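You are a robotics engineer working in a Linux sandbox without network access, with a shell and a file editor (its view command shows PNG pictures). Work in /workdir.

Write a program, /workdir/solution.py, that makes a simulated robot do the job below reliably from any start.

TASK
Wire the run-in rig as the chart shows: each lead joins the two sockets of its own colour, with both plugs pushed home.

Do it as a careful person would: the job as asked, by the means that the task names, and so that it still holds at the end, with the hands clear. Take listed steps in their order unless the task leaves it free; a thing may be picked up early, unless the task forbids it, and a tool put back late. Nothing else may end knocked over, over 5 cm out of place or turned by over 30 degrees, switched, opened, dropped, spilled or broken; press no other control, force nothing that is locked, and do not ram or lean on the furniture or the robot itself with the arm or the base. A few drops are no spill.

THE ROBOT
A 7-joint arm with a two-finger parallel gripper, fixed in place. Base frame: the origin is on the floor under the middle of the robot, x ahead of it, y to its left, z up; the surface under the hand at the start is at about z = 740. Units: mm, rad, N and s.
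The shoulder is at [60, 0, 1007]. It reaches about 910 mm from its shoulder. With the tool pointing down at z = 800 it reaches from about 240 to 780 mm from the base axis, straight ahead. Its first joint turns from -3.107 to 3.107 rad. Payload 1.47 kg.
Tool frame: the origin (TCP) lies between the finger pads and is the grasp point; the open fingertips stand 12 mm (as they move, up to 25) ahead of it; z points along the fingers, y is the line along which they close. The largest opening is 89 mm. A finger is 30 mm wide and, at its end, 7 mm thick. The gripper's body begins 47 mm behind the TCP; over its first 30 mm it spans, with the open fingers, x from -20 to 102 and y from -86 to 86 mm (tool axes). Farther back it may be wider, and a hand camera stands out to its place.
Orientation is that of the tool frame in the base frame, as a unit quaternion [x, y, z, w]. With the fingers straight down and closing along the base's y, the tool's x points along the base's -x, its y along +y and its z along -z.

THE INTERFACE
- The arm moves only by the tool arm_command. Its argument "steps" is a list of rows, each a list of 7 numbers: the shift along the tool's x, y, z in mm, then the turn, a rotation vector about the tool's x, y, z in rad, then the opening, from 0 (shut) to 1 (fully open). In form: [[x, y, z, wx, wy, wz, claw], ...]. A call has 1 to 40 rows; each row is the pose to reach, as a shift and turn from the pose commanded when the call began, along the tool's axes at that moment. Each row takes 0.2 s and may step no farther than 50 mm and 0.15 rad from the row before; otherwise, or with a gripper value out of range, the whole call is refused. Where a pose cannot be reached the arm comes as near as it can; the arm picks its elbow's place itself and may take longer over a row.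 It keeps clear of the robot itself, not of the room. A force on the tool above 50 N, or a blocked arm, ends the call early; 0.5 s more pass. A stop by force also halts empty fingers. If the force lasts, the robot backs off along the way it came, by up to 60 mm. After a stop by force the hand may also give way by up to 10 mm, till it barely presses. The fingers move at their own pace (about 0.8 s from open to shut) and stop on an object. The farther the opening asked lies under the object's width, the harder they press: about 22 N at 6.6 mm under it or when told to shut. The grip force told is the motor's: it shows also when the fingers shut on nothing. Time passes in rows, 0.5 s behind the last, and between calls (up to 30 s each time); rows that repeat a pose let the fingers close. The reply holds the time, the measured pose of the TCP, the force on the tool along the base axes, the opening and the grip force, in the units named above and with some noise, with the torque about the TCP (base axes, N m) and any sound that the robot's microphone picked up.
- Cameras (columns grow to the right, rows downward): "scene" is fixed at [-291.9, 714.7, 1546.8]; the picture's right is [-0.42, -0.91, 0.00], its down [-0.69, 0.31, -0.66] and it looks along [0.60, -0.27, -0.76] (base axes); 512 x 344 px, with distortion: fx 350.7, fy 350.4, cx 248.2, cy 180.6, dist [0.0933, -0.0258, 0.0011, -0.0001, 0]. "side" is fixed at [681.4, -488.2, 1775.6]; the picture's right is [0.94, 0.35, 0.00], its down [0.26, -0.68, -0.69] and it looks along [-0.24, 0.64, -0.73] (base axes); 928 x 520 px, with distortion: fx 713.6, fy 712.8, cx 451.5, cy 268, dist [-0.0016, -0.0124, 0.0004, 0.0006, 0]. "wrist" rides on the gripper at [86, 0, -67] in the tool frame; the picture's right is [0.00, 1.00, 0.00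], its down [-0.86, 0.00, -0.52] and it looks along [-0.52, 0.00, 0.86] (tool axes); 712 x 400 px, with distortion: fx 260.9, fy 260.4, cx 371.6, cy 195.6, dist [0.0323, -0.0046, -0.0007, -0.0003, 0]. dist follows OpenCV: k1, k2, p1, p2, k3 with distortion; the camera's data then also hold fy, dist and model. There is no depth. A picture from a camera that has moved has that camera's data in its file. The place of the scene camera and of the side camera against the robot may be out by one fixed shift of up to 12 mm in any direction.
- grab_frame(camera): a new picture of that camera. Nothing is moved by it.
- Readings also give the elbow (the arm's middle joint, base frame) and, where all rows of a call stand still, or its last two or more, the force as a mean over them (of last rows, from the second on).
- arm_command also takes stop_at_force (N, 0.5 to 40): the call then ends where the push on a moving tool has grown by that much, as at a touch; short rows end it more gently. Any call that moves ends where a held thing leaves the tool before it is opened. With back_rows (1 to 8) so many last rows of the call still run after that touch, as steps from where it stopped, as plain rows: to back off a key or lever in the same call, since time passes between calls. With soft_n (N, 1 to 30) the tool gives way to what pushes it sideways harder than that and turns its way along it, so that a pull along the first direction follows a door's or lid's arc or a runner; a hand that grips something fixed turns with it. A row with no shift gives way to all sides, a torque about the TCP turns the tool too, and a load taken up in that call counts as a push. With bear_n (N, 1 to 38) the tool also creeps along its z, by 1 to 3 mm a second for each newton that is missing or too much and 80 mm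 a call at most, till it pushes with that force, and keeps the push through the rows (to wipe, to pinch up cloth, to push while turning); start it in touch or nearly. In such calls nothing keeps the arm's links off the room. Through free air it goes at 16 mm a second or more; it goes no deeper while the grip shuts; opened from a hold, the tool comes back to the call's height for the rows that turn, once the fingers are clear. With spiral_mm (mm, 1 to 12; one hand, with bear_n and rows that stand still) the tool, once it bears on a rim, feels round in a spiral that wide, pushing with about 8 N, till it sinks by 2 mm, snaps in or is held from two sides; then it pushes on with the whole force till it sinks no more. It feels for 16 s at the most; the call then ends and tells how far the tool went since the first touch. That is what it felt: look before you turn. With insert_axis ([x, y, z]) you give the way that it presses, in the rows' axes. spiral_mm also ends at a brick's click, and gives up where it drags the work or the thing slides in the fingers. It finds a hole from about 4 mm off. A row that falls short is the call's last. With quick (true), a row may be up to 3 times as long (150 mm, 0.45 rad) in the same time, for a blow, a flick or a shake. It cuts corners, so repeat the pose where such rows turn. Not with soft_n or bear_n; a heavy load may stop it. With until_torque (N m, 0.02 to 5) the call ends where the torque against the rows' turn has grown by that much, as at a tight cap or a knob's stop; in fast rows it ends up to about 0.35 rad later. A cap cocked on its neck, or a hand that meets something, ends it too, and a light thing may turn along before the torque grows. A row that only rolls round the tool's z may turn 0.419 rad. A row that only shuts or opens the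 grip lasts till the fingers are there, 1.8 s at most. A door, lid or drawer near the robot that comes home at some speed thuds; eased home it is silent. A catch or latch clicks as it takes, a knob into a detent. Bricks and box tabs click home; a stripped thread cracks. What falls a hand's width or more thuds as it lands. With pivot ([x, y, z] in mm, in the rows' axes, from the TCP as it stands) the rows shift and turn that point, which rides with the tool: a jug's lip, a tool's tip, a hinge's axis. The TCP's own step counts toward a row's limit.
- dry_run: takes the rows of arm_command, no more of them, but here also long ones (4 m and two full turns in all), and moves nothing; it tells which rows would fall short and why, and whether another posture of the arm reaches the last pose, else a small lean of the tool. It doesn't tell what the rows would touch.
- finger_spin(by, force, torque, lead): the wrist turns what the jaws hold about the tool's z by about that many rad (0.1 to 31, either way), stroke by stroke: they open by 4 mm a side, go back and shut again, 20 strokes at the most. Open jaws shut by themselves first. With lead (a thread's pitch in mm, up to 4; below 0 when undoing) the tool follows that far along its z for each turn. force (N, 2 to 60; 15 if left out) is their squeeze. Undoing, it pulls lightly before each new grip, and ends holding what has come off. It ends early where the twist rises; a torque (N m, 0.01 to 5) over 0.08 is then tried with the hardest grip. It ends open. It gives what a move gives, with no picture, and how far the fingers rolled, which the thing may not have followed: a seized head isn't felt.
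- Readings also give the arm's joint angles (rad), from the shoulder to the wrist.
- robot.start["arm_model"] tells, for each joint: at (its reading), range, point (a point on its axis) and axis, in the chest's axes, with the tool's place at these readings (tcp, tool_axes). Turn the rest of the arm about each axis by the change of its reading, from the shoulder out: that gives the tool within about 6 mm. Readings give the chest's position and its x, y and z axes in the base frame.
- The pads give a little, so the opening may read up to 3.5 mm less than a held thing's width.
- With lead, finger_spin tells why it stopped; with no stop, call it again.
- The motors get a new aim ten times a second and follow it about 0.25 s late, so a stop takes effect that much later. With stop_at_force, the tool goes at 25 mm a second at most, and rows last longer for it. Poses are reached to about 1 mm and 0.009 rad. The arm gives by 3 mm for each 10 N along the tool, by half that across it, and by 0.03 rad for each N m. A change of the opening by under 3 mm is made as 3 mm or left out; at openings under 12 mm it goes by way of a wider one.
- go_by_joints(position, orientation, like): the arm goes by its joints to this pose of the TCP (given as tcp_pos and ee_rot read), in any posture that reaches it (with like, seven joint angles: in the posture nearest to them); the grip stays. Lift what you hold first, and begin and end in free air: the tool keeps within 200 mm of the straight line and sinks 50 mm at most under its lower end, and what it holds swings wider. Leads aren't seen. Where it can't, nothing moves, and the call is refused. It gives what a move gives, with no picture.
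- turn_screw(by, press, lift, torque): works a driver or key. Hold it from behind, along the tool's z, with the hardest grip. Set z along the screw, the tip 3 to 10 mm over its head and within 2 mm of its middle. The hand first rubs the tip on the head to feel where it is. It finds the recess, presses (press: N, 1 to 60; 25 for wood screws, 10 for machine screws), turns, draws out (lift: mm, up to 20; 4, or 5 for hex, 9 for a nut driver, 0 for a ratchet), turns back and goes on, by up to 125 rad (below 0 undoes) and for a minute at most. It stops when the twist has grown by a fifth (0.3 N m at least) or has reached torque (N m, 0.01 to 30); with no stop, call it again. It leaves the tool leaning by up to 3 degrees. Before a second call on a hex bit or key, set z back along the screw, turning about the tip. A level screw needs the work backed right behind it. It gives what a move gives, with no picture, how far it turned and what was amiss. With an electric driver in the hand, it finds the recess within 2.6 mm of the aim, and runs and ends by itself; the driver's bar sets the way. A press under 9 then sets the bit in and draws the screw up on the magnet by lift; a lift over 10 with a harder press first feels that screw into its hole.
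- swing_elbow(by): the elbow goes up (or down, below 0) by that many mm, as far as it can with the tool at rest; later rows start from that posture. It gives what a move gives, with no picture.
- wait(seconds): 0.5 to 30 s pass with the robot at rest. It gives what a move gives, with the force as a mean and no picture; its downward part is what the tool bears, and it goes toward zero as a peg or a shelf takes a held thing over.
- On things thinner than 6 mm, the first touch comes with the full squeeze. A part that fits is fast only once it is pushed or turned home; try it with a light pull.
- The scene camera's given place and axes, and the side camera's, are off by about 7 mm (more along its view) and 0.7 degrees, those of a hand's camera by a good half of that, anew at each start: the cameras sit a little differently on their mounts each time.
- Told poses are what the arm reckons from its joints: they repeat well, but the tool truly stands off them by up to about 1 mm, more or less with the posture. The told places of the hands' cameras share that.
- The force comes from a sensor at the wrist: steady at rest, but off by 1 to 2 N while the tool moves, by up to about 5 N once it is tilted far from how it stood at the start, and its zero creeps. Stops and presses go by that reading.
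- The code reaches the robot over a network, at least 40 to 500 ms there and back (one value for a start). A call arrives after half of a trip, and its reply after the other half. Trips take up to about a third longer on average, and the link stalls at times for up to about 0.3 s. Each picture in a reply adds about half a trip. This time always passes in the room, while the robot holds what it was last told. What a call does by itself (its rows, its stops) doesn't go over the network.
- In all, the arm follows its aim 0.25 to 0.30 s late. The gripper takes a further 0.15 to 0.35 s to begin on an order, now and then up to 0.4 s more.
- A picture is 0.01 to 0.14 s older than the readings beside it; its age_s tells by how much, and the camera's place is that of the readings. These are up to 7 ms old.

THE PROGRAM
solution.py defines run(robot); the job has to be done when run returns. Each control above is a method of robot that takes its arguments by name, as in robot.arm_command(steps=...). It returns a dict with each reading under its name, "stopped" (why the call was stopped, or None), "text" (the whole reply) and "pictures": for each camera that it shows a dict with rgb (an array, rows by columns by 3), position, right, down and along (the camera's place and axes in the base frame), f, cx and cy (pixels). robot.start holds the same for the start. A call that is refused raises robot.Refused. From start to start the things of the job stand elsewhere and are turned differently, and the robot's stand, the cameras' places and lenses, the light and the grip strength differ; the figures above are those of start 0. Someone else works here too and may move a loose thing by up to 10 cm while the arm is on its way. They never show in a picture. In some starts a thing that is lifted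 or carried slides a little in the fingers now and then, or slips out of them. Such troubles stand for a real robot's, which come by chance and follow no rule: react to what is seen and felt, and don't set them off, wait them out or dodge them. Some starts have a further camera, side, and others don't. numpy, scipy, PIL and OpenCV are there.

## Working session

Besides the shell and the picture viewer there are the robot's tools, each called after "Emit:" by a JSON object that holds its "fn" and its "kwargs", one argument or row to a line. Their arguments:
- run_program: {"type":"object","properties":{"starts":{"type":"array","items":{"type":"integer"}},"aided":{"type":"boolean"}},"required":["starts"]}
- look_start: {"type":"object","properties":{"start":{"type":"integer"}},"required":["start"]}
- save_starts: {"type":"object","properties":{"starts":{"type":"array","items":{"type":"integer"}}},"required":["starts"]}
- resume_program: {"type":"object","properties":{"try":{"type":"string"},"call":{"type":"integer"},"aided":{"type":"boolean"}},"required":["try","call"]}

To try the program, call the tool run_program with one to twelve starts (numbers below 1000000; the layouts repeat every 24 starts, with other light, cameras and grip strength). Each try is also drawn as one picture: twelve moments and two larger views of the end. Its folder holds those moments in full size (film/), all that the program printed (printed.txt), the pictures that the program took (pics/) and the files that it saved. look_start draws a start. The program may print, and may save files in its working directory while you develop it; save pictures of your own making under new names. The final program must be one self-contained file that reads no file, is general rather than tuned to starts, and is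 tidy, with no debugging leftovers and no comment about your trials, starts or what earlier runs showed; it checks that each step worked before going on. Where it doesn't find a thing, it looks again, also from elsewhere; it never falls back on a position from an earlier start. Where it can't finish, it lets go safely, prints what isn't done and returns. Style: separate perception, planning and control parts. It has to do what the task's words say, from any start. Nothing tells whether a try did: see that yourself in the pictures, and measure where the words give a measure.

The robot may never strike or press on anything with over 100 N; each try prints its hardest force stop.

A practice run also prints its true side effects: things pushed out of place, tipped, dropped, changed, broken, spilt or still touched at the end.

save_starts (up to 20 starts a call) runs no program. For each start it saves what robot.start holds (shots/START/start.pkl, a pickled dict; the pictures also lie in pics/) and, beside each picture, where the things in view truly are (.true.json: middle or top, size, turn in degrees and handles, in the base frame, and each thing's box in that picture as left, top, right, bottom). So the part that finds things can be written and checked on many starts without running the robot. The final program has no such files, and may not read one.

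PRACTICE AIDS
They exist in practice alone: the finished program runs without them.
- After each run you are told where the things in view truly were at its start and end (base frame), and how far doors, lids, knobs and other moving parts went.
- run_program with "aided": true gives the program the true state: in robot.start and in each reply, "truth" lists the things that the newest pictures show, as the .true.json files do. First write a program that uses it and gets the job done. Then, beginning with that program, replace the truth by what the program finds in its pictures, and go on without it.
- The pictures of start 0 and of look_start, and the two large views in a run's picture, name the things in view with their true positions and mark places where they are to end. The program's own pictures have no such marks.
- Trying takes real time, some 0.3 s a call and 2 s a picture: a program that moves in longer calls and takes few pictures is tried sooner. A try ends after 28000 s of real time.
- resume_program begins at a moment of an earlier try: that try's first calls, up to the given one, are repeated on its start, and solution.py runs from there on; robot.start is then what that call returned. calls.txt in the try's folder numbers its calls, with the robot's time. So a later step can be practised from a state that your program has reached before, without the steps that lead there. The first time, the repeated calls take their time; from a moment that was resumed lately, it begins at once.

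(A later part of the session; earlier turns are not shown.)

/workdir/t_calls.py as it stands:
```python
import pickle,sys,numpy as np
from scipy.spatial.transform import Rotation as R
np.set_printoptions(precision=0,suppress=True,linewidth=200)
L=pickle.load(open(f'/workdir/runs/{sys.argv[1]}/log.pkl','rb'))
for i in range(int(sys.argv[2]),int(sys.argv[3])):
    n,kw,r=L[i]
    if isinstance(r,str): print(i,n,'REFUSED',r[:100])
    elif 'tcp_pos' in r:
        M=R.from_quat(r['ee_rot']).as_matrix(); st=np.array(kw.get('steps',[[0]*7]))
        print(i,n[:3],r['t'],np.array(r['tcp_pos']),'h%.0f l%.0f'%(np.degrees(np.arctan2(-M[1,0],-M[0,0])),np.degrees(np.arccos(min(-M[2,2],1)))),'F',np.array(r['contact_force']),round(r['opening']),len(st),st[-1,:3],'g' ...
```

```bash
cd /workdir && cat parts/p1_see.py | sed -n 1,380p
```

```text
# ======================================================================== perception

BLUR_GROWTH = 0.8        # by so much the bright tip of a pin reaches too far in a picture
HOME_GAP = 0.9           # the gap that the body's rounded edge leaves at a plug that is home
VOXEL = 2.5


def read(image, pixels):
    """Bilinear values of an image at an array of pixel positions."""
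    u = np.clip(pixels[..., 0], 0, image.shape[1] - 1.001)
    v = np.clip(pixels[..., 1], 0, image.shape[0] - 1.001)
    i, j = v.astype(int), u.astype(int)
    a, b = v - i, u - j
    if image.ndim == 3:
        a, b = a[..., None], b[..., None]
    upper = image[i, j] * (1 - b) + image[i, j + 1] * b
    lower = image[i + 1, j] * (1 - b) + image[i + 1, j + 1] * b
    return upper * (1 - a) + lower * a


def ramp(value, zero, one):
    return np.clip((value - zero) / (one - zero), 0, 1)


class View:
    """A picture of the hand camera, with the tool's pose and opening when it was taken."""

    def __init__(self, picture, tool, opening, mount):
        self.rgb = np.asarray(picture["rgb"], np.float32)
        self.shape = self.rgb.shape[:2]
        self.focal = np.array([picture["f"], picture.get("fy", picture["f"])], float)
        self.centre = np.array([picture["cx"], picture["cy"]], float)
        self.dist = np.array(picture.get("dist", np.zeros(5)), float)
        axes = np.array([picture["right"], picture["down"], picture["along"]], float).T
        self.told = Pose(picture["position"], Rotation.from_matrix(axes).as_matrix())
        self.tool, self.opening = tool, opening
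        self.set_mount(mount)

    def set_mount(self, mount):
        """Corrects the told place of the camera by a shift and turn in its own axes."""
        self.camera = self.told.nudged(mount)

    def project(self, points):
        local = self.camera.to_local(points)
        flat = np.clip(local[..., :2] / np.maximum(local[..., 2:], 1e-3), -2.2, 2.2)
        x, y = flat[..., 0], flat[..., 1]
        k1, k2, p1, p2, k3 = self.dist
        r2 = np.minimum(x * x + y * y, 4.0)
        gain = 1 + r2 * (k1 + r2 * (k2 + r2 * k3))
        u = x * gain + 2 * p1 * x * y + p2 * (r2 + 2 * x * x)
        v = y * gain + p1 * (r2 + 2 * y * y) + 2 * p2 * x * y
        return np.stack([u, v], -1) * self.focal + self.centre

    def on_plane(self, pixels, point, normal=UP):
        pixels = np.asarray(pixels, float)
        matrix = np.array([[self.focal[0], 0, self.centre[0]], [0, self.focal[1], self.centre[1]], [0, 0, 1]])
        flat = cv2.undistortPoints(pixels.reshape(-1, 1, 2), matrix, self.dist)[:, 0]
        rays = np.c_[flat, np.ones(len(flat))] @ self.camera.R.T
        reach = (np.asarray(point) - self.camera.p) @ normal / (rays @ normal + 1e-12)
        reach = np.where(reach > 0, np.minimum(reach, 1e4), 1e4)
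        return (self.camera.p + rays * reach[:, None]).reshape(pixels.shape[:-1] + (3,))

    def pixel_size(self, points):
        return self.camera.to_local(points)[..., 2] / self.focal[0]

    def shows(self, points, margin=0.0):
        pixels = self.project(points)
        limit = np.array(self.shape[::-1]) - 1 - margin
        return np.all((pixels >= margin) & (pixels <= limit), -1) & (self.pixel_size(points) > 0)

    def sample(self, points, image=None):
        return read(self.rgb if image is None else image, self.project(points))

    def cover(self, frame, boxes):
        """Mask of the pixels covered by boxes given in a frame."""
        mask = np.zeros(self.shape, np.uint8)
        for box in boxes:
            ends = corners(box)
            points = frame.to_base(np.concatenate([np.linspace(a, b, 9) for a, b in itertools.combinations(ends, 2)]))
            points = points[self.pixel_size(points) > 0.02]
            if len(points) > 2:
                hull = cv2.convexHull(np.round(self.project(points) * 8).astype(np.int32))
                cv2.fillConvexPoly(mask, hull, 1, shift=3)
        return mask > 0

    def segment(self, bench_colour):
        """Per pixel: how much it looks like each lead colour, and whether the hand hides it."""
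        r, g, b = np.moveaxis((cv2.GaussianBlur(self.rgb, (0, 0), 0.5) + 4) / (bench_colour + 4), -1, 0)
        maps = {"red": ramp((r - g - np.maximum(g - b, 0)) / r, 0.10, 0.42),
                "green": ramp((g - r - np.maximum(b - g, 0)) / g, 0.10, 0.40),
                "blue": ramp((b - np.maximum(r, g)) / b, 0.17, 0.40),
                "yellow": ramp((np.minimum(r, g) - b) / g, 0.12, 0.42)}
        coloured = ramp(np.max(list(maps.values()), 0), 0.1, 0.5)
        maps["black"] = ramp(1.5 * r - 0.5 * b, 0.60, 0.40) * (1 - coloured)
        self.maps, self.bench_colour = maps, bench_colour
        self.hidden = self.cover(self.tool, hand_boxes(self.opening)[:-1])


def bench_colour_in(view, rig=None):
    """The bench's colour in this light: in front of the rig or, lacking that, the commonest warm tone."""
    if rig is None:
        pixels = view.rgb[::3, ::3].reshape(-1, 3) + 1
        warmth = np.log(pixels[:, 0] / pixels[:, 2])
        warm = pixels[(warmth > 0.12) & (warmth < 0.6) & (pixels[:, 1] > 0.5 * np.percentile(pixels[:, 1], 95))]
        return np.median(warm if len(warm) > 200 else pixels, 0)
    ahead, left = np.meshgrid(np.arange(-200, -40, 5.0), np.arange(-300, 300, 5.0))
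    points = rig.frame.to_base(np.stack([ahead, left, 0 * ahead], -1).reshape(-1, 3))
    return np.median(view.sample(points[view.shows(points)]), 0)


class Rig:
    """The rig's frame and the centres of its socket holes."""

    def __init__(self, holes):
        self.holes = np.array(holes, float)
        offsets = np.array([offset for _, offset in SOCKETS], float)
        left, middle = np.polyfit(offsets, self.holes, 1)
        self.frame = Pose.lying(middle - SOCKET_HEIGHT * UP, heading_of(left) - np.pi / 2)
        self.heading, self.bench_z = self.frame.heading, self.frame.p[2]
        self.inward, self.left = self.frame.R[:, 0], self.frame.R[:, 1]

    def sockets_of(self, colour):
        return [k for k, (name, _) in enumerate(SOCKETS) if name == colour]

    def seat(self, socket):
        """The pose of a plug that is pushed home in a socket."""
        return Pose(self.holes[socket] - BODY_FRONT * self.inward, self.frame.R)

    def clearance(self, points):
        local = self.frame.to_local(points)
        return np.min([box_distance(local, box) for box in RIG_BOXES], 0)


def round_spots(view):
    """Colour and place, at socket height, of every small round patch of colour."""
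    spots = []
    for colour in COLOURS:
        mask = ndimage.binary_fill_holes(view.maps[colour] > 0.5).astype(np.uint8)
        count, labels, stats, middles = cv2.connectedComponentsWithStats(mask)
        for k in range(1, count):
            area = stats[k, cv2.CC_STAT_AREA]
            if not 10 < area < 1500:
                continue
            rows, columns = np.nonzero(labels == k)
            ellipse = 4 * np.pi * np.sqrt(max(np.linalg.det(np.cov(columns, rows)), 1e-3))
            place = view.on_plane(middles[k], (NOMINAL_BENCH_Z + SOCKET_HEIGHT) * UP)
            if area > 0.85 * ellipse and area * view.pixel_size(place) ** 2 < 700:
                spots.append((colour, place))
    return spots


def find_rig(view):
    """Matches the row of sockets to the round patches in a picture; None if it is not there."""
    spots = round_spots(view)
    if len(spots) < 4:
        return None
    places = np.array([place for _, place in spots])
    offsets = np.array([offset for _, offset in SOCKETS], float)
    alike = np.array([[colour == name for name, _ in SOCKETS] for colour, _ in spots])
    best, best_score = None, 3.2
    for (i, a), (j, b) in itertools.combinations(zip(*np.nonzero(alike)), 2):
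        if i == j or abs(offsets[a] - offsets[b]) < 70:
            continue
        left = (places[i] - places[j]) / (offsets[a] - offsets[b])
        holes = places[i] + np.outer(offsets - offsets[a], left)
        if abs(np.linalg.norm(left) - 1) > 0.08 or np.cross(left, UP) @ (holes[4] - view.camera.p) < 20:
            continue
        misses = np.where(alike, np.linalg.norm(places[:, None] - holes, axis=-1), np.inf).min(0)
        score = np.sum(ramp(misses, 12, 4))
        if score > best_score:
            best, best_score = holes, score
    return None if best is None else Rig(best)


def fit_disc(view, centre, rig, angles):
    """Fits a circle to the rim of a socket's disc along spokes at these angles.

    Returns its centre and whether the rim is there all along.
    """
    spokes = np.outer(np.cos(angles), rig.left) + np.outer(np.sin(angles), UP)
    circle = np.c_[np.cos(angles), np.sin(angles), np.ones_like(angles)]
    radii = np.arange(7.5, 14.1, 0.25)
    for _ in range(3):
        profile = view.sample(centre + spokes[:, None] * radii[:, None])
        disc, face = np.median(profile[:, :4], (0, 1)), np.median(profile[:, -4:], (0, 1))
        share = (profile - face) @ (disc - face) / max(np.sum((disc - face) ** 2), 1.0)
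        edge = radii[0] - 0.125 + 0.25 * np.clip(share, 0, 1).sum(1)
        fit = least_squares(lambda x: circle @ x - edge, [0, 0, DISC_RADIUS], loss="cauchy", f_scale=0.3)
        centre = centre + fit.x[0] * rig.left + fit.x[1] * UP
    return centre, np.mean(np.abs(fit.fun) < 0.7) > 0.85 and abs(fit.x[2] - DISC_RADIUS) < 1.0


def find_disc(view, colour, guess, rig, search):
    """The centre of a socket's disc near a guess, in the plane of the face; None if it is not seen whole."""
    ticks = np.arange(-search - 16, search + 16.1, 0.5)
    across, up = np.meshgrid(ticks, ticks)
    patch = view.sample(guess + across[..., None] * rig.left + up[..., None] * UP, view.maps[colour])
    radius = np.hypot(*np.meshgrid(np.arange(-16, 16.1, 0.5), np.arange(-16, 16.1, 0.5)))
    inner, outer = (radius > 4) & (radius < 9.5), (radius > 11.5) & (radius < 15)
    pattern = inner / inner.sum() - outer / outer.sum()
    match = cv2.matchTemplate(patch.astype(np.float32), pattern.astype(np.float32), cv2.TM_CCORR)
    _, contrast, _, (column, row) = cv2.minMaxLoc(match)
    centre = guess + (column * 0.5 - search) * rig.left + (row * 0.5 - search) * UP
    if contrast < 0.35 or not view.shows(centre, 14 / view.pixel_size(centre)):
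        return None
    centre, whole = fit_disc(view, centre, rig, np.linspace(0, 2 * np.pi, 48, endpoint=False))
    return centre if whole else None


def find_hole(view, guess, rig):
    """The centre of a socket's hole, as the point about which the middle of its disc is symmetric."""
    across, up = grid(np.arange(-4.5, 4.6, 0.5), np.arange(-4.5, 4.6, 0.5)).T
    offsets = (np.outer(across, rig.left) + np.outer(up, UP))[np.hypot(across, up) < 4.6]

    def asymmetry(shift):
        centre = guess + shift[0] * rig.left + shift[1] * UP
        patch = view.sample(centre + offsets)
        return (patch - patch[::-1]).ravel() / (2 * np.sqrt(patch.size * patch.var(0).mean()) + 1e-6)

    starts = itertools.product(np.arange(-3.5, 3.6, 0.5), repeat=2)
    fit = least_squares(asymmetry, min(starts, key=lambda shift: np.sum(asymmetry(shift) ** 2)), max_nfev=15)
    if np.linalg.norm(fit.fun) > 0.45 or np.abs(fit.x).max() > 4:
        return None
    return guess + fit.x[0] * rig.left + fit.x[1] * UP


def calibrate(views, rig, mount, search):
    """Adjusts the camera's mount and the sockets' places to the discs in several views.

    Returns the rig, the mount, the number of discs used in each view and the remaining error in pixels.
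    """
    seen = []
    for n, view in enumerate(views):
        view.set_mount(mount)
        for k, (colour, _) in enumerate(SOCKETS):
            centre = find_disc(view, colour, rig.holes[k], rig, search) if view.shows(rig.holes[k]) else None
            if centre is not None:
                seen.append((n, k, view.project(centre)))
    counts = [sum(n == m for m, _, _ in seen) for n in range(len(views))]
    if len(seen) < 4:
        return rig, mount, counts, np.inf
    layout = np.array([[0, offset, SOCKET_HEIGHT] for _, offset in SOCKETS], float)
    which, sockets, pixels = (np.array(column) for column in zip(*seen))

    def holes_for(x):
        return Pose.lying(x[6:9], x[9]).to_base(layout + x[10:].reshape(-1, 3))

    def errors(x):
        for view in views:
            view.set_mount(x[:6])
        shown = np.array([view.project(holes_for(x)) for view in views])
        return np.r_[(shown[which, sockets] - pixels).ravel() / 0.3, x[:3] / 6, x[3:6] / 0.01,
                     (x[8] - NOMINAL_BENCH_Z) / 2, x[10:] / 0.4]

    start = np.r_[mount, rig.frame.p, rig.heading, np.zeros(layout.size)]
    scale = np.r_[np.ones(3), np.full(3, 0.004), np.ones(3), 0.004, np.ones(layout.size)]
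    x = least_squares(errors, start, loss="soft_l1", f_scale=1.5, x_scale=scale).x
    error = 0.3 * np.median(np.abs(errors(x)[:pixels.size]))
    return Rig(holes_for(x)), x[:6], counts, error


def plug_parts():
    """Points whose hulls are a plug's body, its boot with the first bit of cord, and its pin."""
    def ring(x, radius):
        angles = np.linspace(0, 2 * np.pi, 12, endpoint=False)
        return np.c_[np.full(12, x), radius * np.cos(angles), radius * np.sin(angles)]

    def block(inset):
        x, y, z = inset
        return corners(((BODY_REAR + x, BODY_FRONT - x), (y - BODY_HALF, BODY_HALF - y), (z - BODY_HALF, BODY_HALF - z)))

    body = np.concatenate([block(0.6 * (1 - np.eye(3)[k])) for k in range(3)])
    boot = np.concatenate([ring(BODY_REAR, 4.7), ring(BOOT_END, 3.1)])
    pin = np.concatenate([ring(BODY_FRONT, PIN_RADIUS), ring(PIN_TIP - 0.8, PIN_RADIUS), ring(PIN_TIP, 1.3)])
    cord = np.concatenate([ring(BOOT_END, CORD_RADIUS), ring(BOOT_END - 12, CORD_RADIUS)])
    return body, boot, cord, pin


PLUG_PARTS = plug_parts()


def outline_distances(view, pose, pixels):
    """Signed pixel distances from the outline of a plug's coloured part and of its pin."""
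    distances = []
    for part in PLUG_PARTS:
        points = view.project(pose.to_base(part))
        hull = points[cv2.convexHull(points.astype(np.float32), returnPoints=False)[:, 0]]
        sides = np.roll(hull, -1, 0) - hull
        normals = np.c_[sides[:, 1], -sides[:, 0]] / (np.linalg.norm(sides, axis=1, keepdims=True) + 1e-9)
        distances.append((pixels @ normals.T - np.sum(normals * hull, 1)).max(-1))
    return np.min(distances[:3], 0), distances[3]


def pixels_around(view, pose, margin):
    """The grid of pixels that holds a plug's outline and a margin; it may reach out of the picture."""
    points = view.project(pose.to_base(np.concatenate(PLUG_PARTS)))
    low, high = np.floor(points.min(0) - margin).astype(int), np.ceil(points.max(0) + margin).astype(int)
    return np.stack(np.meshgrid(np.arange(low[0], high[0] + 1), np.arange(low[1], high[1] + 1)), -1)


def evidence_at(view, colour, pixels, ignore):
    """At whole pixels: the share of the lead's colour, the share of brass, and how far the pixel counts."""
    rows, columns = np.clip(pixels[..., 1], 0, view.shape[0] - 1), np.clip(pixels[..., 0], 0, view.shape[1] - 1)
    others = [view.maps[name][rows, columns] for name in COLOURS if name not in (colour, "black", "yellow")]
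    weight = (1 - ramp(np.max(others, 0), 0.2, 0.6)) * ~ignore[rows, columns]
    weight = weight * (rows == pixels[..., 1]) * (columns == pixels[..., 0])
    return view.maps[colour][rows, columns], view.maps["yellow"][rows, columns], weight


def behind_boot(view, pose, pixels):
    """Whether pixels lie farther back than the first bit of cord, where its course is unknown."""
    end, middle = view.project(pose.to_base([[BOOT_END - 5, 0, 0], [0, 0, 0]]))
    return (pixels - end) @ (middle - end) < 0


def fit_plug(sights, colour, pose, spread, rounds=3):
    """Fits a plug's outline to (view, ignored pixels) pairs; spread is the doubt in its six freedoms.

    Returns the pose and a score from 0 to 1.
    """
    spread = np.asarray(spread, float)
    scale = np.array([1, 1, 1, 0.05, 0.03, 0.03, 0.3])
    x = np.zeros(7)
    for blur in np.linspace(1.4, 0.6, rounds):
        samples = []
        for view, ignore in sights:
            now = pose.nudged(x)
            pixels = pixels_around(view, now, 5).reshape(-1, 2)
            body, pin = outline_distances(view, now, pixels)
            own, brass, weight = evidence_at(view, colour, pixels, ignore)
            keep = (np.abs(np.minimum(body, pin)) < 3.5 * blur + 1) & (weight > 0) & ~behind_boot(view, now, pixels)
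            if colour != "yellow":
                near_pin = pin < 3.5 * blur + 1
                own, weight = np.maximum(own, brass * near_pin), weight * np.where(near_pin, 1, 1 - brass)
            samples.append((view, pixels[keep], own[keep], weight[keep]))

        def errors(x):
            terms = []
            for view, pixels, own, weight in samples:
                distance = np.minimum(*outline_distances(view, pose.nudged(x), pixels)) - x[6]
                terms.append((0.5 - 0.5 * np.tanh(distance / (1.4 * blur)) - own) * weight)
            return np.concatenate(terms + [0.6 * x[:6] / spread, [0.6 * x[6] / 0.4]])

        x = least_squares(errors, x, x_scale=scale, max_nfev=8, xtol=1e-3, ftol=1e-3).x
    pose = pose.nudged(x)
    return pose, min(plug_score(view, colour, pose, ignore) for view, ignore in sights)


def plug_score(view, colour, pose, ignore):
    """How well a plug at this pose explains the picture: filled outline, free rim, a brass pin that ends."""
    pixels = pixels_around(view, pose, 6).reshape(-1, 2)
    body, pin = outline_distances(view, pose, pixels)
    own, brass, weight = evidence_at(view, colour, pixels, ignore)
    weight = weight * ~behind_boot(view, pose, pixels)
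    outside = np.minimum(body, pin)
    inside, rim, on_pin = body < -0.7, (outside > 1.0) & (outside < 4), (pin < -0.3) & (body > 1.0)
    if weight[inside].sum() < 0.45 * max(inside.sum(), 10):
        return 0.0

    def mean(values, where, otherwise):
        return (values[where] @ weight[where] + 2 * otherwise) / (weight[where].sum() + 2)

    def seen_at(x, image):
        points = pose.to_base([[x, y, 0] for y in np.arange(-6, 6.1)])
        return np.max(view.sample(points, image) * (view.sample(points, ignore) < 0.1) * view.shows(points))

    filled = max(mean(own, inside, 0) - mean(own, rim, 0.3), 0)
    has_pin = ramp(mean(brass, on_pin, 0.25), 0.05, 0.45)
    runs_on = min(seen_at(PIN_TIP + gap, view.maps[colour]) for gap in (7, 12, 17))
    return float(filled * (0.5 + 0.5 * has_pin) * (1 - 0.3 * runs_on))


def match_plug(view, colour, poses, ignore, reach):
    """Of several trial poses, the one and the pixel shift (up to reach) that suit the picture best."""
    best = (-np.inf, None, None)
    for pose in poses:
        pixels = pixels_around(view, pose, 4)
        body, pin = outline_distances(view, pose, pixels)
        outside = np.minimum(body, pin)
        rim = (outside > 0.7) & (outside < 3.5) & ~behind_boot(view, pose, pixels)
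```

```bash
cd /workdir && cat parts/p1_see.py | sed -n 380,710p; cat parts/p9_dev.py
```

```text
        rim = (outside > 0.7) & (outside < 3.5) & ~behind_boot(view, pose, pixels)
        on_pin = (pin < 0) & (body > 0)
        low, high = pixels[0, 0] - reach, pixels[-1, -1] + reach
        area = np.stack(np.meshgrid(np.arange(low[0], high[0] + 1), np.arange(low[1], high[1] + 1)), -1)
        own, brass, weight = evidence_at(view, colour, area, ignore)
        terms = (((own - 0.5) * weight, (body < 0) * 1.0 - rim), ((brass - 0.4) * weight, 2.0 * on_pin))
        match = sum(cv2.matchTemplate(image.astype(np.float32), mask.astype(np.float32), cv2.TM_CCORR)
                    for image, mask in terms) / np.sum((body < 0) | rim)
        _, score, _, corner = cv2.minMaxLoc(match)
        if score > best[0]:
            best = (score, pose, np.array(corner) - reach)
    return best[1], best[2]


class Plug:
    """A loose plug as last seen, with the course of its cord; its trust fades when it may have moved."""

    def __init__(self, colour, pose, score, view, ignore):
        self.colour, self.pose, self.trust, self.view = colour, pose, score, view
        self.pixel_size = float(np.linalg.norm(pose.p - view.camera.p) / view.focal[0])
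        margin = 0.7 + 2 * self.pixel_size
        body, pin = (np.array([-1, 1]) * (half + margin) for half in (BODY_HALF, PIN_RADIUS))
        self.not_others = ignore | view.cover(pose, [((BODY_FRONT, PIN_TIP + 2), pin, pin)])
        self.not_own = ignore | view.cover(pose, [((BOOT_END, PIN_TIP + 2), body, body)])
        self.cord = trace_cord(view, colour, pose, ignore)

    def cords_at(self, points, colours):
        """From 0 to 1: whether its picture shows a cord of one of these colours at any of the points."""
        view = self.view
        own = leads_at(view, points, {self.colour} & colours) * (view.sample(points, self.not_own) < 0.1)
        other = leads_at(view, points, colours - {self.colour}) * (view.sample(points, self.not_others) < 0.1)
        return float(ramp(np.sort(np.maximum(own, other) * view.shows(points))[-3], 0.4, 0.8))

    def covered_by(self, colour):
        """Whether the lead of this colour lies over the plug or the cord behind it."""
        last = self.cord[-1] if self.cord else self.pose.nudged([BOOT_END, 0, -2, 0, 0, 0])
        lines = [self.pose.to_base(grid(np.arange(BOOT_END, BODY_FRONT), [0], [2]))]
        lines += [pose.to_base(grid(range(10), [0], [0])) for pose in self.cord + [last.nudged([-12, 0, 0, 0, 0, 0])]]
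        return self.cords_at(np.concatenate(lines), {colour}) > 0.5

    def under_loop(self, colours):
        """Whether its picture, taken in line with it, shows a lead of one of these colours hanging over its body."""
        over = self.pose.to_base(grid(np.arange(-24, 9, 2), (-4, 0, 4), [9]))
        return abs(self.pose.to_local(self.view.camera.p)[1]) < 25 and self.cords_at(over, colours) > 0.5


def trace_cord(view, colour, plug, ignore):
    """Poses, 10 mm apart, where the cord behind a lying plug shows; short hidden stretches are bridged."""
    own = view.maps[colour] * ~ignore
    image = np.maximum(own, 0.6 * np.max([ignore] + list(view.maps.values()), 0))
    pose = Pose.lying(plug.p - 3 * UP, plug.heading).nudged([BOOT_END, 0, 0, 0, 0, 0])
    poses, hidden = [], 0
    for _ in range(16):
        headings = pose.heading + np.radians(np.arange(-32, 33, 4))
        rays = np.array([pose.p - np.outer(np.arange(4, 17, 3), level(heading)) for heading in headings])
        support = (view.sample(rays, image) * view.shows(rays)).mean(1)
        if support.max() < 0.5 or hidden > 3:
            break
        heading = np.average(headings, weights=ramp(support, 0.8 * support.max(), support.max()))
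        pose = Pose.lying(pose.p - 10 * level(heading), heading)
        if view.sample(pose.to_base(grid([0], (-1.5, 0, 1.5), [0])), own).max() > 0.5:
            poses.append(pose)
        else:
            hidden += 1
    return poses


LYING_SPREAD = (10, 10, 0.7, 0.08, 0.03, 0.5)


def beyond_bench_work(view, rig, seated):
    """Mask of the pixels where no loose plug can show: the hand, the rig and the plugs in their sockets."""
    mask = view.hidden | view.cover(rig.frame, [((x[0] + 1.5, x[1]), y, z) for x, y, z in RIG_BOXES])
    for socket in seated:
        mask |= view.cover(rig.seat(socket), [((BOOT_END, BODY_FRONT), (-9, 9), (-9, 9))])
    return mask


def best_plug_at(view, colour, place, ignore, headings):
    """Pose and score of a plug that lies with its body near a place and points in one of these headings."""
    trials = [Pose.lying(place + 3 * level(heading), heading) for heading in headings]
    pose, shift = match_plug(view, colour, trials, ignore, int(16 / view.pixel_size(place)) + 1)
    pose = Pose(view.on_plane(view.project(pose.p) + shift, place), pose.R)
    return fit_plug([(view, ignore)], colour, pose, LYING_SPREAD)


def find_plugs(view, rig, colours, ignore):
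    """The loose plugs of these colours that a view shows."""
    plugs, plane = [], (rig.bench_z + BODY_HALF) * UP
    for colour in colours:
        thickness = cv2.distanceTransform(((view.maps[colour] > 0.5) & ~ignore).astype(np.uint8), cv2.DIST_L2, 5)
        rows, columns = np.nonzero((thickness > 1.9) & (thickness >= ndimage.maximum_filter(thickness, 9)))
        if not len(rows):
            continue
        places = view.on_plane(np.c_[columns, rows], plane)
        local = rig.frame.to_local(places)
        size = view.pixel_size(places)
        half_width = (thickness[rows, columns] - 0.5) * size
        likely = ((half_width > 3.8) & (half_width < 16) & (size < 2.2) & (rig.clearance(places) > 0)
                  & (local[:, 0] > -340) & (local[:, 0] < 160) & (np.abs(local[:, 1]) < 720))
        tried = []
        for k in sorted(np.nonzero(likely)[0], key=lambda k: abs(half_width[k] - 7)):
            if len(tried) >= 8 or any(np.linalg.norm(places[k] - other) < 20 for other in tried):
                continue
            tried.append(places[k])
            pose, score = best_plug_at(view, colour, places[k], ignore, np.radians(np.arange(0, 360, 12)))
            if 0.3 < score < 0.9 or colour == "yellow":
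                about = pose.heading + np.radians([168, 180, 192])
                pose, score = max((pose, score), best_plug_at(view, colour, places[k], ignore, about), key=lambda f: f[1])
            twin = any(p.colour == colour and np.linalg.norm(p.pose.p - pose.p) < 12 for p in plugs)
            whole = view.shows(pose.to_base([[PIN_TIP, 0, 0], [BOOT_END, 0, 0]]), 3).all()
            if score > 0.5 and whole and not twin:
                plugs.append(Plug(colour, pose, score, view, ignore))
    return plugs


def carve(views, rig):
    """For each colour, the points over the bench at which views from many places agree on a lead."""
    floor = rig.frame.to_base(grid(np.arange(-240, 60, VOXEL), np.arange(-500, 500, VOXEL), [0]))
    floor = floor[rig.clearance(floor) > 4]
    points = np.concatenate([floor + height * UP for height in np.arange(VOXEL, 100, VOXEL)])
    votes = np.zeros((len(points), len(COLOURS) + 1), np.int8)
    for view in views:
        labels = np.argmax([view.maps[colour] for colour in COLOURS] + [np.full(view.shape, 0.25)], 0)
        telling = ~view.hidden & ~(view.cover(rig.frame, RIG_BOXES) & (labels == COLOURS.index("black")))
        seen = np.nonzero(view.shows(points))[0]
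        columns, rows = np.round(view.project(points[seen])).astype(int).T
        votes[seen, labels[rows, columns]] += telling[rows, columns]
        points, votes = points[votes[:, -1] < 3], votes[votes[:, -1] < 3]
    enough = np.maximum(3 + 3 * votes[:, -1], 0.6 * votes.sum(1))
    leads = {}
    for k, colour in enumerate(COLOURS):
        found = points[votes[:, k] >= enough]
        bulk = neighbours_within(found, 25)
        leads[colour] = found[(bulk > 15) & (bulk < 1500)]
    return leads


def neighbours_within(points, radius):
    return cKDTree(points).query_ball_point(points, radius, return_length=True)


def loose_end(points):
    """Of a lead given as points: the middle of its thickest part, and poses along the lead that head that way.

    With each pose comes how clearly the lead runs level and straight there, from 0 to 1.
    """
    tree = cKDTree(points)

    def around(place, radius):
        return points[tree.query_ball_point(place, radius)]

    end = points[np.argmax(neighbours_within(points, 14))]
    tip = end + 30 * unit(end - around(end, 70).mean(0) + 0.1 * UP)
    pieces = []
    for k in np.unique(np.round(points / 12), axis=0, return_index=True)[1]:
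        middle = around(around(points[k], 12).mean(0), 12).mean(0)
        offsets = around(middle, 24)[:, :2] - middle[:2]
        (across, along), axes = np.linalg.eigh(offsets.T @ offsets / len(offsets) + np.eye(2))
        heading = heading_of(axes[:, 1]) + np.pi * (axes[:, 1] @ (tip - middle)[:2] < 0)
        pieces.append((Pose.lying(middle, heading), 1 - np.sqrt(across / along)))
    return end, pieces


def shows_body(view, colour, plug):
    """Whether the top of a plug's body shows where a plug of this colour is thought to be."""
    top = plug.to_base(grid(np.arange(-15, -4), (-3, 0, 3), [BODY_HALF]))
    return view.sample(top, view.maps[colour]).mean() > 0.35


def shows_cord(view, colour, spot):
    """Whether a cord of this colour runs along a spot on the bench."""
    points = spot.to_base(grid((-10, 0, 10), np.arange(-7, 8), [CORD_RADIUS]))
    return view.sample(points, view.maps[colour]).reshape(3, -1).max(1).min() > 0.5


def find_pin(view, plug):
    """Where the visible part of a held plug's pin begins and ends, along the axis of its supposed pose, or None."""
    along, across = np.arange(BODY_FRONT - 4, PIN_TIP + 14, 0.2), np.arange(-7, 7.01, 0.2)
    r, g, b = (view.sample(plug.to_base(grid(along, across, [0]))) / view.bench_colour).T
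    brass = (r + 0.5 * g - 1.5 * b).reshape(len(along), len(across))
    offsets = np.arange(-2, 2.01, 0.1)
    middles = ramp(np.abs(across - offsets[:, None]), 2.0, 1.0)
    flanks = [ramp(np.abs(across - offsets[:, None] - side), 1.0, 0.5) for side in (-4, 4)]
    middle, *sides = (brass @ (mask / mask.sum(1, keepdims=True)).T for mask in [middles] + flanks)
    contrast = middle - np.maximum(*sides)
    column = np.argmax(np.maximum(contrast[along > BODY_FRONT + 6], 0).sum(0))
    profile = ndimage.uniform_filter1d(contrast[:, column], 5)
    peak = np.argmax(ndimage.uniform_filter1d(profile, 35))
    labels, _ = ndimage.label(profile > 0.5 * profile[peak])
    shown = along[labels == labels[peak]]
    return None if profile[peak] < 0.08 or shown[-1] > along[-3] else shown[[0, -1]]


def refine_hold(view, colour, held):
    """The pose in the tool frame that explains where a held plug's pin shows; None if the plug sits badly.

    The fingers centre the plug, so it can only have slid, risen or pitched about them.
    """
    plug = view.tool * held
    if not shows_body(view, colour, plug):
        return None
    camera, pivot = plug.to_local(view.camera.p), held.inverse().p[0]
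    ahead, above = np.array([BODY_FRONT, PIN_TIP]), np.array([BODY_HALF, 0])
    slopes = (ahead - camera[0]) / (camera[2] - above)
    expected = ahead + above * slopes + [0, PIN_RADIUS * (np.hypot(1, slopes[1]) - 1) + BLUR_GROWTH]
    if expected[0] > PIN_TIP - 4:
        return held
    seen = find_pin(view, plug)
    if seen is None:
        return None
    effects = np.c_[np.ones(2), slopes, slopes * (ahead - pivot) - above]
    gain = effects * np.square([1.2, 0.7, 0.04])
    slide, rise, pitch = gain.T @ np.linalg.solve(gain @ effects.T + 0.25 * np.eye(2), seen - expected)
    if abs(pitch) > 0.22 or abs(slide) > 6:
        return None
    return held.nudged([slide, 0, rise - pivot * pitch, 0, -pitch, 0])


def seat_gap(view, rig, socket):
    """How far the plug in a socket stands out from home, by the ends of its top; None if no plug shows there."""
    colour, seat = SOCKETS[socket][0], rig.seat(socket)
    if not shows_body(view, colour, seat):
        return None
    centre, _ = fit_disc(view, rig.holes[socket], rig, np.radians(np.r_[-42:43:6, 138:223:6]))
    if np.linalg.norm(centre - rig.holes[socket]) < 6:
        seat = seat.shifted(centre - rig.holes[socket])
    gaps = np.arange(-2, PIN_LENGTH - 2, 0.1)

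    def brightening(x):
        """How fast the picture grows brighter towards the cord, at each gap behind this place on the plug."""
        colours = view.sample(seat.to_base(grid(x - gaps, np.arange(-4, 4.1), [BODY_HALF]))).reshape(len(gaps), -1, 3)
        return np.median(ndimage.gaussian_filter1d(np.log(colours.max(-1) + 5), 8, 0, order=1, mode="nearest"), 1)

    front = brightening(BODY_FRONT)
    near = np.abs(gaps - gaps[np.argmax(front - brightening(BODY_REAR - 1))]) < 1
    return gaps[near][np.argmax(front[near])] - HOME_GAP


class Bench:
    """What is known of the rig and the leads.

    crossings holds pairs of colours, the upper lead first; phantoms the places where a closer look found no plug;
    under_loops those where the loop of a seated lead hangs over a plug.
    """

    def __init__(self):
        self.rig, self.mount, self.colour = None, np.zeros(6), None
        self.seated, self.crossings = set(), set()
        self.loose, self.phantoms, self.under_loops, self.views = [], [], [], []

    def view_of(self, picture, tool, opening):
        view = View(picture, tool, opening, self.mount)
        view.segment(bench_colour_in(view) if self.colour is None else self.colour)
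        return view

    def open_sockets(self, colour):
        return [k for k, (name, _) in enumerate(SOCKETS) if name == colour and k not in self.seated]

    def loose_of(self, colour):
        return [plug for plug in self.loose if plug.colour == colour]

    def open_colours(self):
        return [colour for colour in COLOURS if self.open_sockets(colour)]

    def seated_colours(self):
        return {SOCKETS[k][0] for k in self.seated}

    def unseen_colours(self):
        return [colour for colour in COLOURS if len(self.loose_of(colour)) < len(self.open_sockets(colour))]

    def update(self, view, colours=COLOURS):
        """Merges the loose plugs of a view into the known ones and returns those just seen."""
        colours = [colour for colour in colours if self.open_sockets(colour)]
        ignore = beyond_bench_work(view, self.rig, self.seated)
        self.views = [(view, ignore)] + self.views[:7]
        found = find_plugs(view, self.rig, colours, ignore)
        for new in found:
            new.trust *= 0.7 ** sum(np.linalg.norm(new.pose.p - place) < 15 for place in self.phantoms)
            others = set(COLOURS) - {new.colour}
            self.crossings |= {(upper, new.colour) for upper in others if new.covered_by(upper)}
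            if new.under_loop(others & self.seated_colours()):
                self.under_loops.append(new.pose.p)
        for colour in colours:
            plugs = [new for new in found if new.colour == colour]
            for old in self.loose_of(colour):
                self.loose.remove(old)
                same = [new for new in plugs if np.linalg.norm(new.pose.p - old.pose.p) < 25]
                ends = old.pose.to_base([[PIN_TIP, 0, 0], [0, 0, 0], [BOOT_END, 0, 0]])
                in_sight = view.shows(ends, 5).all() and view.sample(ends, ignore).max() < 0.1
                sharp = np.linalg.norm(old.pose.p - view.camera.p) / view.focal[0] < max(1.3 * old.pixel_size, 0.9)
                if same and (sharp or same[0].trust > old.trust):
                    continue
                old.trust *= 0.6 if in_sight and sharp else 1.0
                plugs = [plug for plug in plugs if plug not in same] + [old]
            plugs = sorted((plug for plug in plugs if plug.trust > 0.3), key=lambda plug: -plug.trust)
            self.loose += plugs[:len(self.open_sockets(colour))]
        return [plug for plug in found if plug in self.loose]

    def forget(self, plug):
        if plug in self.loose:
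            self.loose.remove(plug)

    def disturb(self, colour):
        """Notes that a lead has been handled, so that its other plug may lie elsewhere."""
        for plug in self.loose_of(colour):
            plug.trust *= 0.75

    def clutter(self, points, own_colour):
        """For points on the bench: how much the newest view of each shows another lead or the bench's edge."""
        values = np.full(points.shape[:-1], np.nan)
        for view, ignore in self.views:
            fresh = np.isnan(values) & view.shows(points) & (view.sample(points, ignore) < 0.1)
            values[fresh] = leads_at(view, points[fresh], set(COLOURS) - {own_colour})
        return np.nan_to_num(values, nan=0.2)


def leads_at(view, points, colours):
    """How much a view shows any of these colours at points."""
    pixels = view.project(points)
    return np.max([np.zeros(len(points))] + [read(view.maps[colour], pixels) for colour in colours], 0)




# ---- development wrapper (not part of the final program)
import pickle, time, traceback
np.set_printoptions(precision=1, suppress=True, linewidth=200)
LIMIT = 1200
_LOG = []
_T = [0.0]
_W = [None]
_F = []
def say(*a):
    if not _F: _F.append(open('trace.txt', 'w'))
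    print('%6.1f' % _T[0], *a, flush=True, file=_F[0])
class Setback(Exception):
    def __init__(s, text):
        super().__init__(text); say('SETBACK', text)
class Recorder:
    def __init__(s, robot):
        s.r, s.start, s.Refused = robot, robot.start, robot.Refused
        _LOG.append(('start', None, dict(robot.start, pictures={k: dict(p, rgb=None) for k, p in robot.start['pictures'].items()}))); s.n = 0; s.truth = robot.start.get('truth')
    def __getattr__(s, name):
        def call(**kw):
            if _T[0] - s.start['t'] > LIMIT: raise TimeoutError('watchdog')
            try: r = getattr(s.r, name)(**kw)
            except s.Refused as e:
                _LOG.append((name, kw, str(e))); say('REFUSED', name, e); raise
            _T[0] = r.get('t', _T[0])
            q = dict(r)
            if q.get('pictures'):
                s.n += 1
                q['pictures'] = {k: dict(p, rgb=None) for k, p in q['pictures'].items()}
                say('   picture', s.n, 'call', len(_LOG))
            _LOG.append((name, kw, q))
            if r.get('stopped'): say('   STOP call', len(_LOG) - 1, ('force' if 'as much as was asked' in r['stopped'] else r['stopped'][:150]), r.get('contact_force'), r.get('opening'))
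            if name == 'go_by_joints': say('   by joints', r['joint angles'])
            if 'out of reach' in r['text']: say('   SHORT call', len(_LOG) - 1)
            for k in r:
                if 'sound' in k or 'heard' in k: say('   SOUND', r[k])
            return r
        return call
def _loc(p):
    rig = _W[0].bench.rig
    return '%s h%.0f' % (rig.frame.to_local(p.p), np.degrees(wrap(p.heading - rig.heading)))
def _hook(owner, name, after):
    f = owner[name] if isinstance(owner, dict) else getattr(owner, name)
    def g(*a, **k):
        r = f(*a, **k); after(r, *a, **k); return r
    if isinstance(owner, dict): owner[name] = g
    else: setattr(owner, name, g)
G = globals()
_hook(G, 'calibrate', lambda r, *a: say('calibrate', r[1][:3], np.degrees(r[1][3:]), r[0].frame.p, r[2], round(r[3], 2)))
_hook(Bench, 'update', lambda r, b, *a: say('   loose', ' | '.join('%s%s %s %.2f' % ('*' * (p in r), p.colour[:3], _loc(p.pose), p.trust) for p in b.loose if p in r), '; kept', len(b.loose) - len(r)))
_hook(Planner, 'next_move', lambda r, *a: say('MOVE', r and (r[0].colour, _loc(r[0].pose), '%.2f' % r[0].trust, r[1]), [u[:3] + '>' + l[:3] for u, l in a[0].bench.crossings if {u, l} <= set(a[0].bench.open_colours())]))
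_hook(Planner, 'plan_pick', lambda r, *a: say('   pick', r and (r.grip.part, 'set %.0f' % np.linalg.norm((r.grip.centre - r.grip.spot.p)[:2]), r.grip.opening, r.grip.gap, 'lean %.0f' % np.degrees(np.arccos(-r.tool.R[2, 2])), 'direct' if r.direct else 'STAGE', 'back' * r.grip.backwards, '%.1f %.1f %.1f' % (r.grip.crowding, r.grip.cost, r.cost), str(r.posture[[2, 6]]))))
_hook(Planner, 'plan_set_down', lambda r, pl, c, t, held, *a: say('   set down', r and _loc(r * held)))
_hook(Wiring, 'grasp', lambda r, w, *a: say('   grasp', r.p))
_hook(G, 'find_pin', lambda r, *a: r is None and say('   NO PIN'))
_hook(G, 'refine_hold', lambda r, v, c, h: say('   pin', r and (h.to_local(r.to_base([PIN_TIP, 0, 0])) - [PIN_TIP, 0, 0]), r and 'pitch %.1f' % -np.degrees(h.step_to(r)[4])))
_hook(Arm, 'set_fingers', lambda r, a, o: o or say('   shut', a.opening))
_hook(G, 'shows_body', lambda r, *a: r or say('   NO BODY'))
_hook(Arm, 'feel_for_hole', lambda r, *a: say('   SPIRAL'))
_hook(G, 'find_hole', lambda r, v, g, rig: say('   hole', None if r is None else rig.frame.R.T @ (r - g)))
_hook(Wiring, 'depth_of', lambda r, w, held, hole: say('   depth', w.bench.rig.frame.R.T @ ((w.arm.pose * held).to_base([PIN_TIP, 0, 0]) - hole), 'F', w.bench.rig.frame.R.T @ w.arm.force))
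_hook(G, 'seat_gap', lambda r, v, rig, k: say('   gap', k, r if r is None else round(r, 1)))
_hook(Wiring, 'search', lambda r, w, c: say('search', c, r))
_hook(Planner, 'grips_in_space', lambda r, pl, c, leads: say('TUG', c, {k: len(v) for k, v in leads.items()}, [(_loc(g.spot), g.backwards, round(g.cost, 1), round(g.crowding, 1)) for g in r[:3]]))
def run(robot):
    t0 = time.time(); rec = Recorder(robot)
    try:
        _W[0] = Wiring(rec); undone = _W[0].do()
        print("Not done: " + "; ".join(undone) if undone else "All ten plugs are home.")
    except Exception:
        print(traceback.format_exc())
    finally:
        pickle.dump(_LOG, open('log.pkl', 'wb'))
    say('real', round(time.time() - t0), 'pictures', rec.n)
```

```bash
cd /workdir && python3 t_calls.py 015_start80 255 275; python3 t_calls.py 015_start73 118 140
```

```text
255 arm 697.6 [470. 416. 809.] h45 l1 F [ 0.  0. -1.] 13 1 [-19.  -1.   1.] g 7 J [1.4, 0.7, -0.7, 1.7, 0.6, 0.9, 2.8]  
256 arm 700.2 [478. 422. 810.] h45 l1 F [-2. -5.  1.] 13 10 [-11.   0.  -0.] g None J [1.4, 0.7, -0.7, 1.7, 0.6, 0.9, 2.8]  
257 arm 702.7 [487. 431. 810.] h45 l0 F [-14. -16.   8.] 13 9 [-18.  -0.   0.] g 30 J [1.3, 0.8, -0.7, 1.6, 0.6, 1.0, 2.8]  
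258 arm 703.7 [486. 431. 810.] h45 l1 F [-0. -2. -0.] 13 2 [ 8. -1. -1.] g None J [1.3, 0.8, -0.7, 1.6, 0.6, 1.0, 2.8]  
259 arm 705.3 [486. 431. 810.] h45 l1 F [ 0.  0. -0.] 24 4 [0. 0. 0.] g None J [1.3, 0.8, -0.7, 1.6, 0.6, 1.0, 2.8]  
260 arm 707.8 [486. 432. 856.] h45 l1 F [ 0.  1. -1.] 24 2 [ -1.   0. -45.] g 8 J [1.4, 0.7, -0.7, 1.6, 0.5, 1.1, 2.8]  
262 arm 714.1 [486. 431. 955.] h45 l1 F [ 0.  0. -1.] 24 3 [  -2.    0. -100.] g 8 J [1.4, 0.6, -0.8, 1.4, 0.4, 1.3, 2.9]  
263 arm 716.5 [378. 437. 841.] h73 l0 F [ 0.  0. -0.] 27 9 [ 73.  81. 113.] g None J [1.6, 0.5, -0.7, 1.9, 0.4, 0.9, 2.5]  
265 arm 719.0 [375. 422. 822.] h72 l0 F [ 0.  1. -0.] 27 2 [15.  0. 20.] g None J [1.6, 0.5, -0.7, 2.0, 0.4, 0.8, 2.5]  
266 arm 721.8 [374. 422. 771.] h72 l0 F [ 0.  0. -0.] 27 8 [ 0.  0. 50.] g 5 J [1.5, 0.6, -0.6, 2.0, 0.5, 0.7, 2.5]  
267 arm 723.1 [378. 423. 778.] h72 l1 F [-2.  2. -0.] 3 4 [0. 0. 0.] g None J [1.5, 0.6, -0.6, 2.0, 0.5, 0.7, 2.5] stopped in row 1: the force on the tool passed its limit at  
268 arm 724.9 [383. 420. 778.] h71 l0 F [ 0.  0. -0.] 26 4 [0. 0. 0.] g None J [1.5, 0.6, -0.6, 2.0, 0.5, 0.7, 2.5]  
269 arm 728.6 [383. 419. 856.] h71 l0 F [ 0.  0. -0.] 26 2 [  0.   0. -77.] g 8 J [1.6, 0.4, -0.7, 2.0, 0.3, 0.9, 2.6]  
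270 arm 730.5 [383. 419. 856.] h71 l0 F [ 0.  0. -1.] 31 4 [0. 0. 0.] g None J [1.6, 0.4, -0.7, 2.0, 0.3, 0.9, 2.6]  
272 arm 737.1 [384. 419. 955.] h71 l0 F [ 0.  0. -1.] 31 3 [   0.    0. -100.] g 8 J [1.6, 0.3, -0.7, 1.8, 0.2, 1.1, 2.7]  
273 arm 739.2 [354. 388. 837.] h59 l0 F [ 0.  0. -0.] 26 7 [ 39.  17. 118.] g None J [1.6, 0.3, -0.7, 2.1, 0.3, 0.8, 2.8]  
118 arm 340.1 [122. 550. 837.] h118 l0 F [-0.  0.  0.] 27 6 [  0.   0. 118.] g None J [1.4, 0.4, 0.1, 1.9, -0.0, 0.9, 2.6]  
120 arm 342.1 [120. 549. 818.] h119 l0 F [0. 0. 0.] 27 2 [-0.  1. 20.] g None J [1.4, 0.5, 0.0, 1.9, -0.0, 0.8, 2.5]  
121 arm 344.8 [120. 549. 767.] h119 l0 F [-0.  0.  0.] 27 8 [ 0. -0. 50.] g 5 J [1.4, 0.6, 0.0, 1.9, -0.0, 0.7, 2.5]  
122 arm 346.8 [120. 549. 767.] h119 l0 F [ 0.  0. -0.] 13 4 [0. 0. 0.] g None J [1.4, 0.6, 0.0, 1.9, -0.0, 0.7, 2.5]  
123 arm 350.7 [118. 546. 840.] h119 l0 F [-0.  0. -0.] 13 5 [  1.   4. -73.] g 7 J [1.4, 0.4, 0.0, 1.9, -0.0, 0.9, 2.5]  
124 arm 357.6 [182. 495. 841.] h61 l0 F [-0.  0. -0.] 13 11 [ 96. -42.  -0.] g 7 J [2.2, 0.5, -0.9, 2.0, 0.5, 0.9, 3.1]  SHORT
125 arm 361.1 [182. 495. 768.] h61 l0 F [0. 0. 0.] 13 2 [ 0.  0. 73.] g 4 J [2.1, 0.6, -0.8, 2.1, 0.6, 0.7, 3.0]  
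126 arm 362.8 [182. 495. 768.] h61 l0 F [-0.  0.  0.] 24 4 [0. 0. 0.] g None J [2.1, 0.6, -0.8, 2.1, 0.6, 0.7, 3.0]  
127 arm 366.4 [182. 495. 845.] h61 l0 F [-0.  0.  0.] 24 2 [ -0.  -0. -88.] g 8 J [2.2, 0.5, -1.0, 2.0, 0.5, 0.9, 3.1]  SHORT
128 arm 368.0 [182. 495. 845.] h61 l0 F [-0.  0.  0.] 29 4 [0. 0. 0.] g None J [2.2, 0.5, -1.0, 2.0, 0.5, 0.9, 3.1]  
129 arm 368.8 [182. 495. 849.] h61 l0 F [-0.  0. -0.] 29 1 [ -0.  -0. -11.] g 10 J [2.2, 0.5, -1.0, 2.0, 0.5, 0.9, 3.1]  SHORT
130 arm 370.5 [182. 495. 849.] h61 l0 F [-0.  0.  0.] 34 4 [0. 0. 0.] g None J [2.2, 0.5, -1.0, 2.0, 0.5, 0.9, 3.1]  
132 arm 374.1 [182. 495. 853.] h61 l0 F [-0.  0.  0.] 34 3 [  -0.   -0. -106.] g 8 J [2.2, 0.5, -1.0, 2.0, 0.5, 0.9, 3.1]  SHORT
133 arm 375.9 [182. 495. 853.] h61 l0 F [-0.  0.  0.] 39 4 [0. 0. 0.] g None J [2.2, 0.5, -1.0, 2.0, 0.5, 0.9, 3.1]  
134 arm 376.7 [182. 495. 859.] h61 l0 F [0. 0. 0.] 39 3 [  -0.   -0. -103.] g 10 J [2.3, 0.5, -1.0, 2.0, 0.5, 0.9, 3.1]  SHORT
135 arm 377.5 [182. 495. 861.] h61 l0 F [-0.  0.  0.] 39 3 [ -0.  -0. -96.] g 13 J [2.3, 0.5, -1.0, 2.0, 0.5, 0.9, 3.1]  SHORT
136 arm 378.3 [182. 495. 861.] h61 l0 F [-0.  0.  0.] 39 3 [ -0.  -0. -94.] g 17 J [2.3, 0.5, -1.0, 2.0, 0.5, 0.9, 3.1]  SHORT
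137 arm 379.1 [182. 495. 861.] h61 l0 F [-0.  0.  0.] 39 3 [ -0.  -0. -94.] g 21 J [2.3, 0.5, -1.0, 2.0, 0.5, 0.9, 3.1]  SHORT
138 arm 379.8 [182. 495. 861.] h61 l0 F [-0.  0.  0.] 39 3 [ -0.  -0. -94.] g 25 J [2.3, 0.5, -1.0, 2.0, 0.5, 0.9, 3.1]  SHORT
139 arm 381.7 [182. 495. 861.] h61 l0 F [-0.  0.  0.] 39 3 [ -0.  -0. -94.] g 8 J [2.3, 0.5, -1.0, 2.0, 0.5, 0.9, 3.1]  SHORT
```

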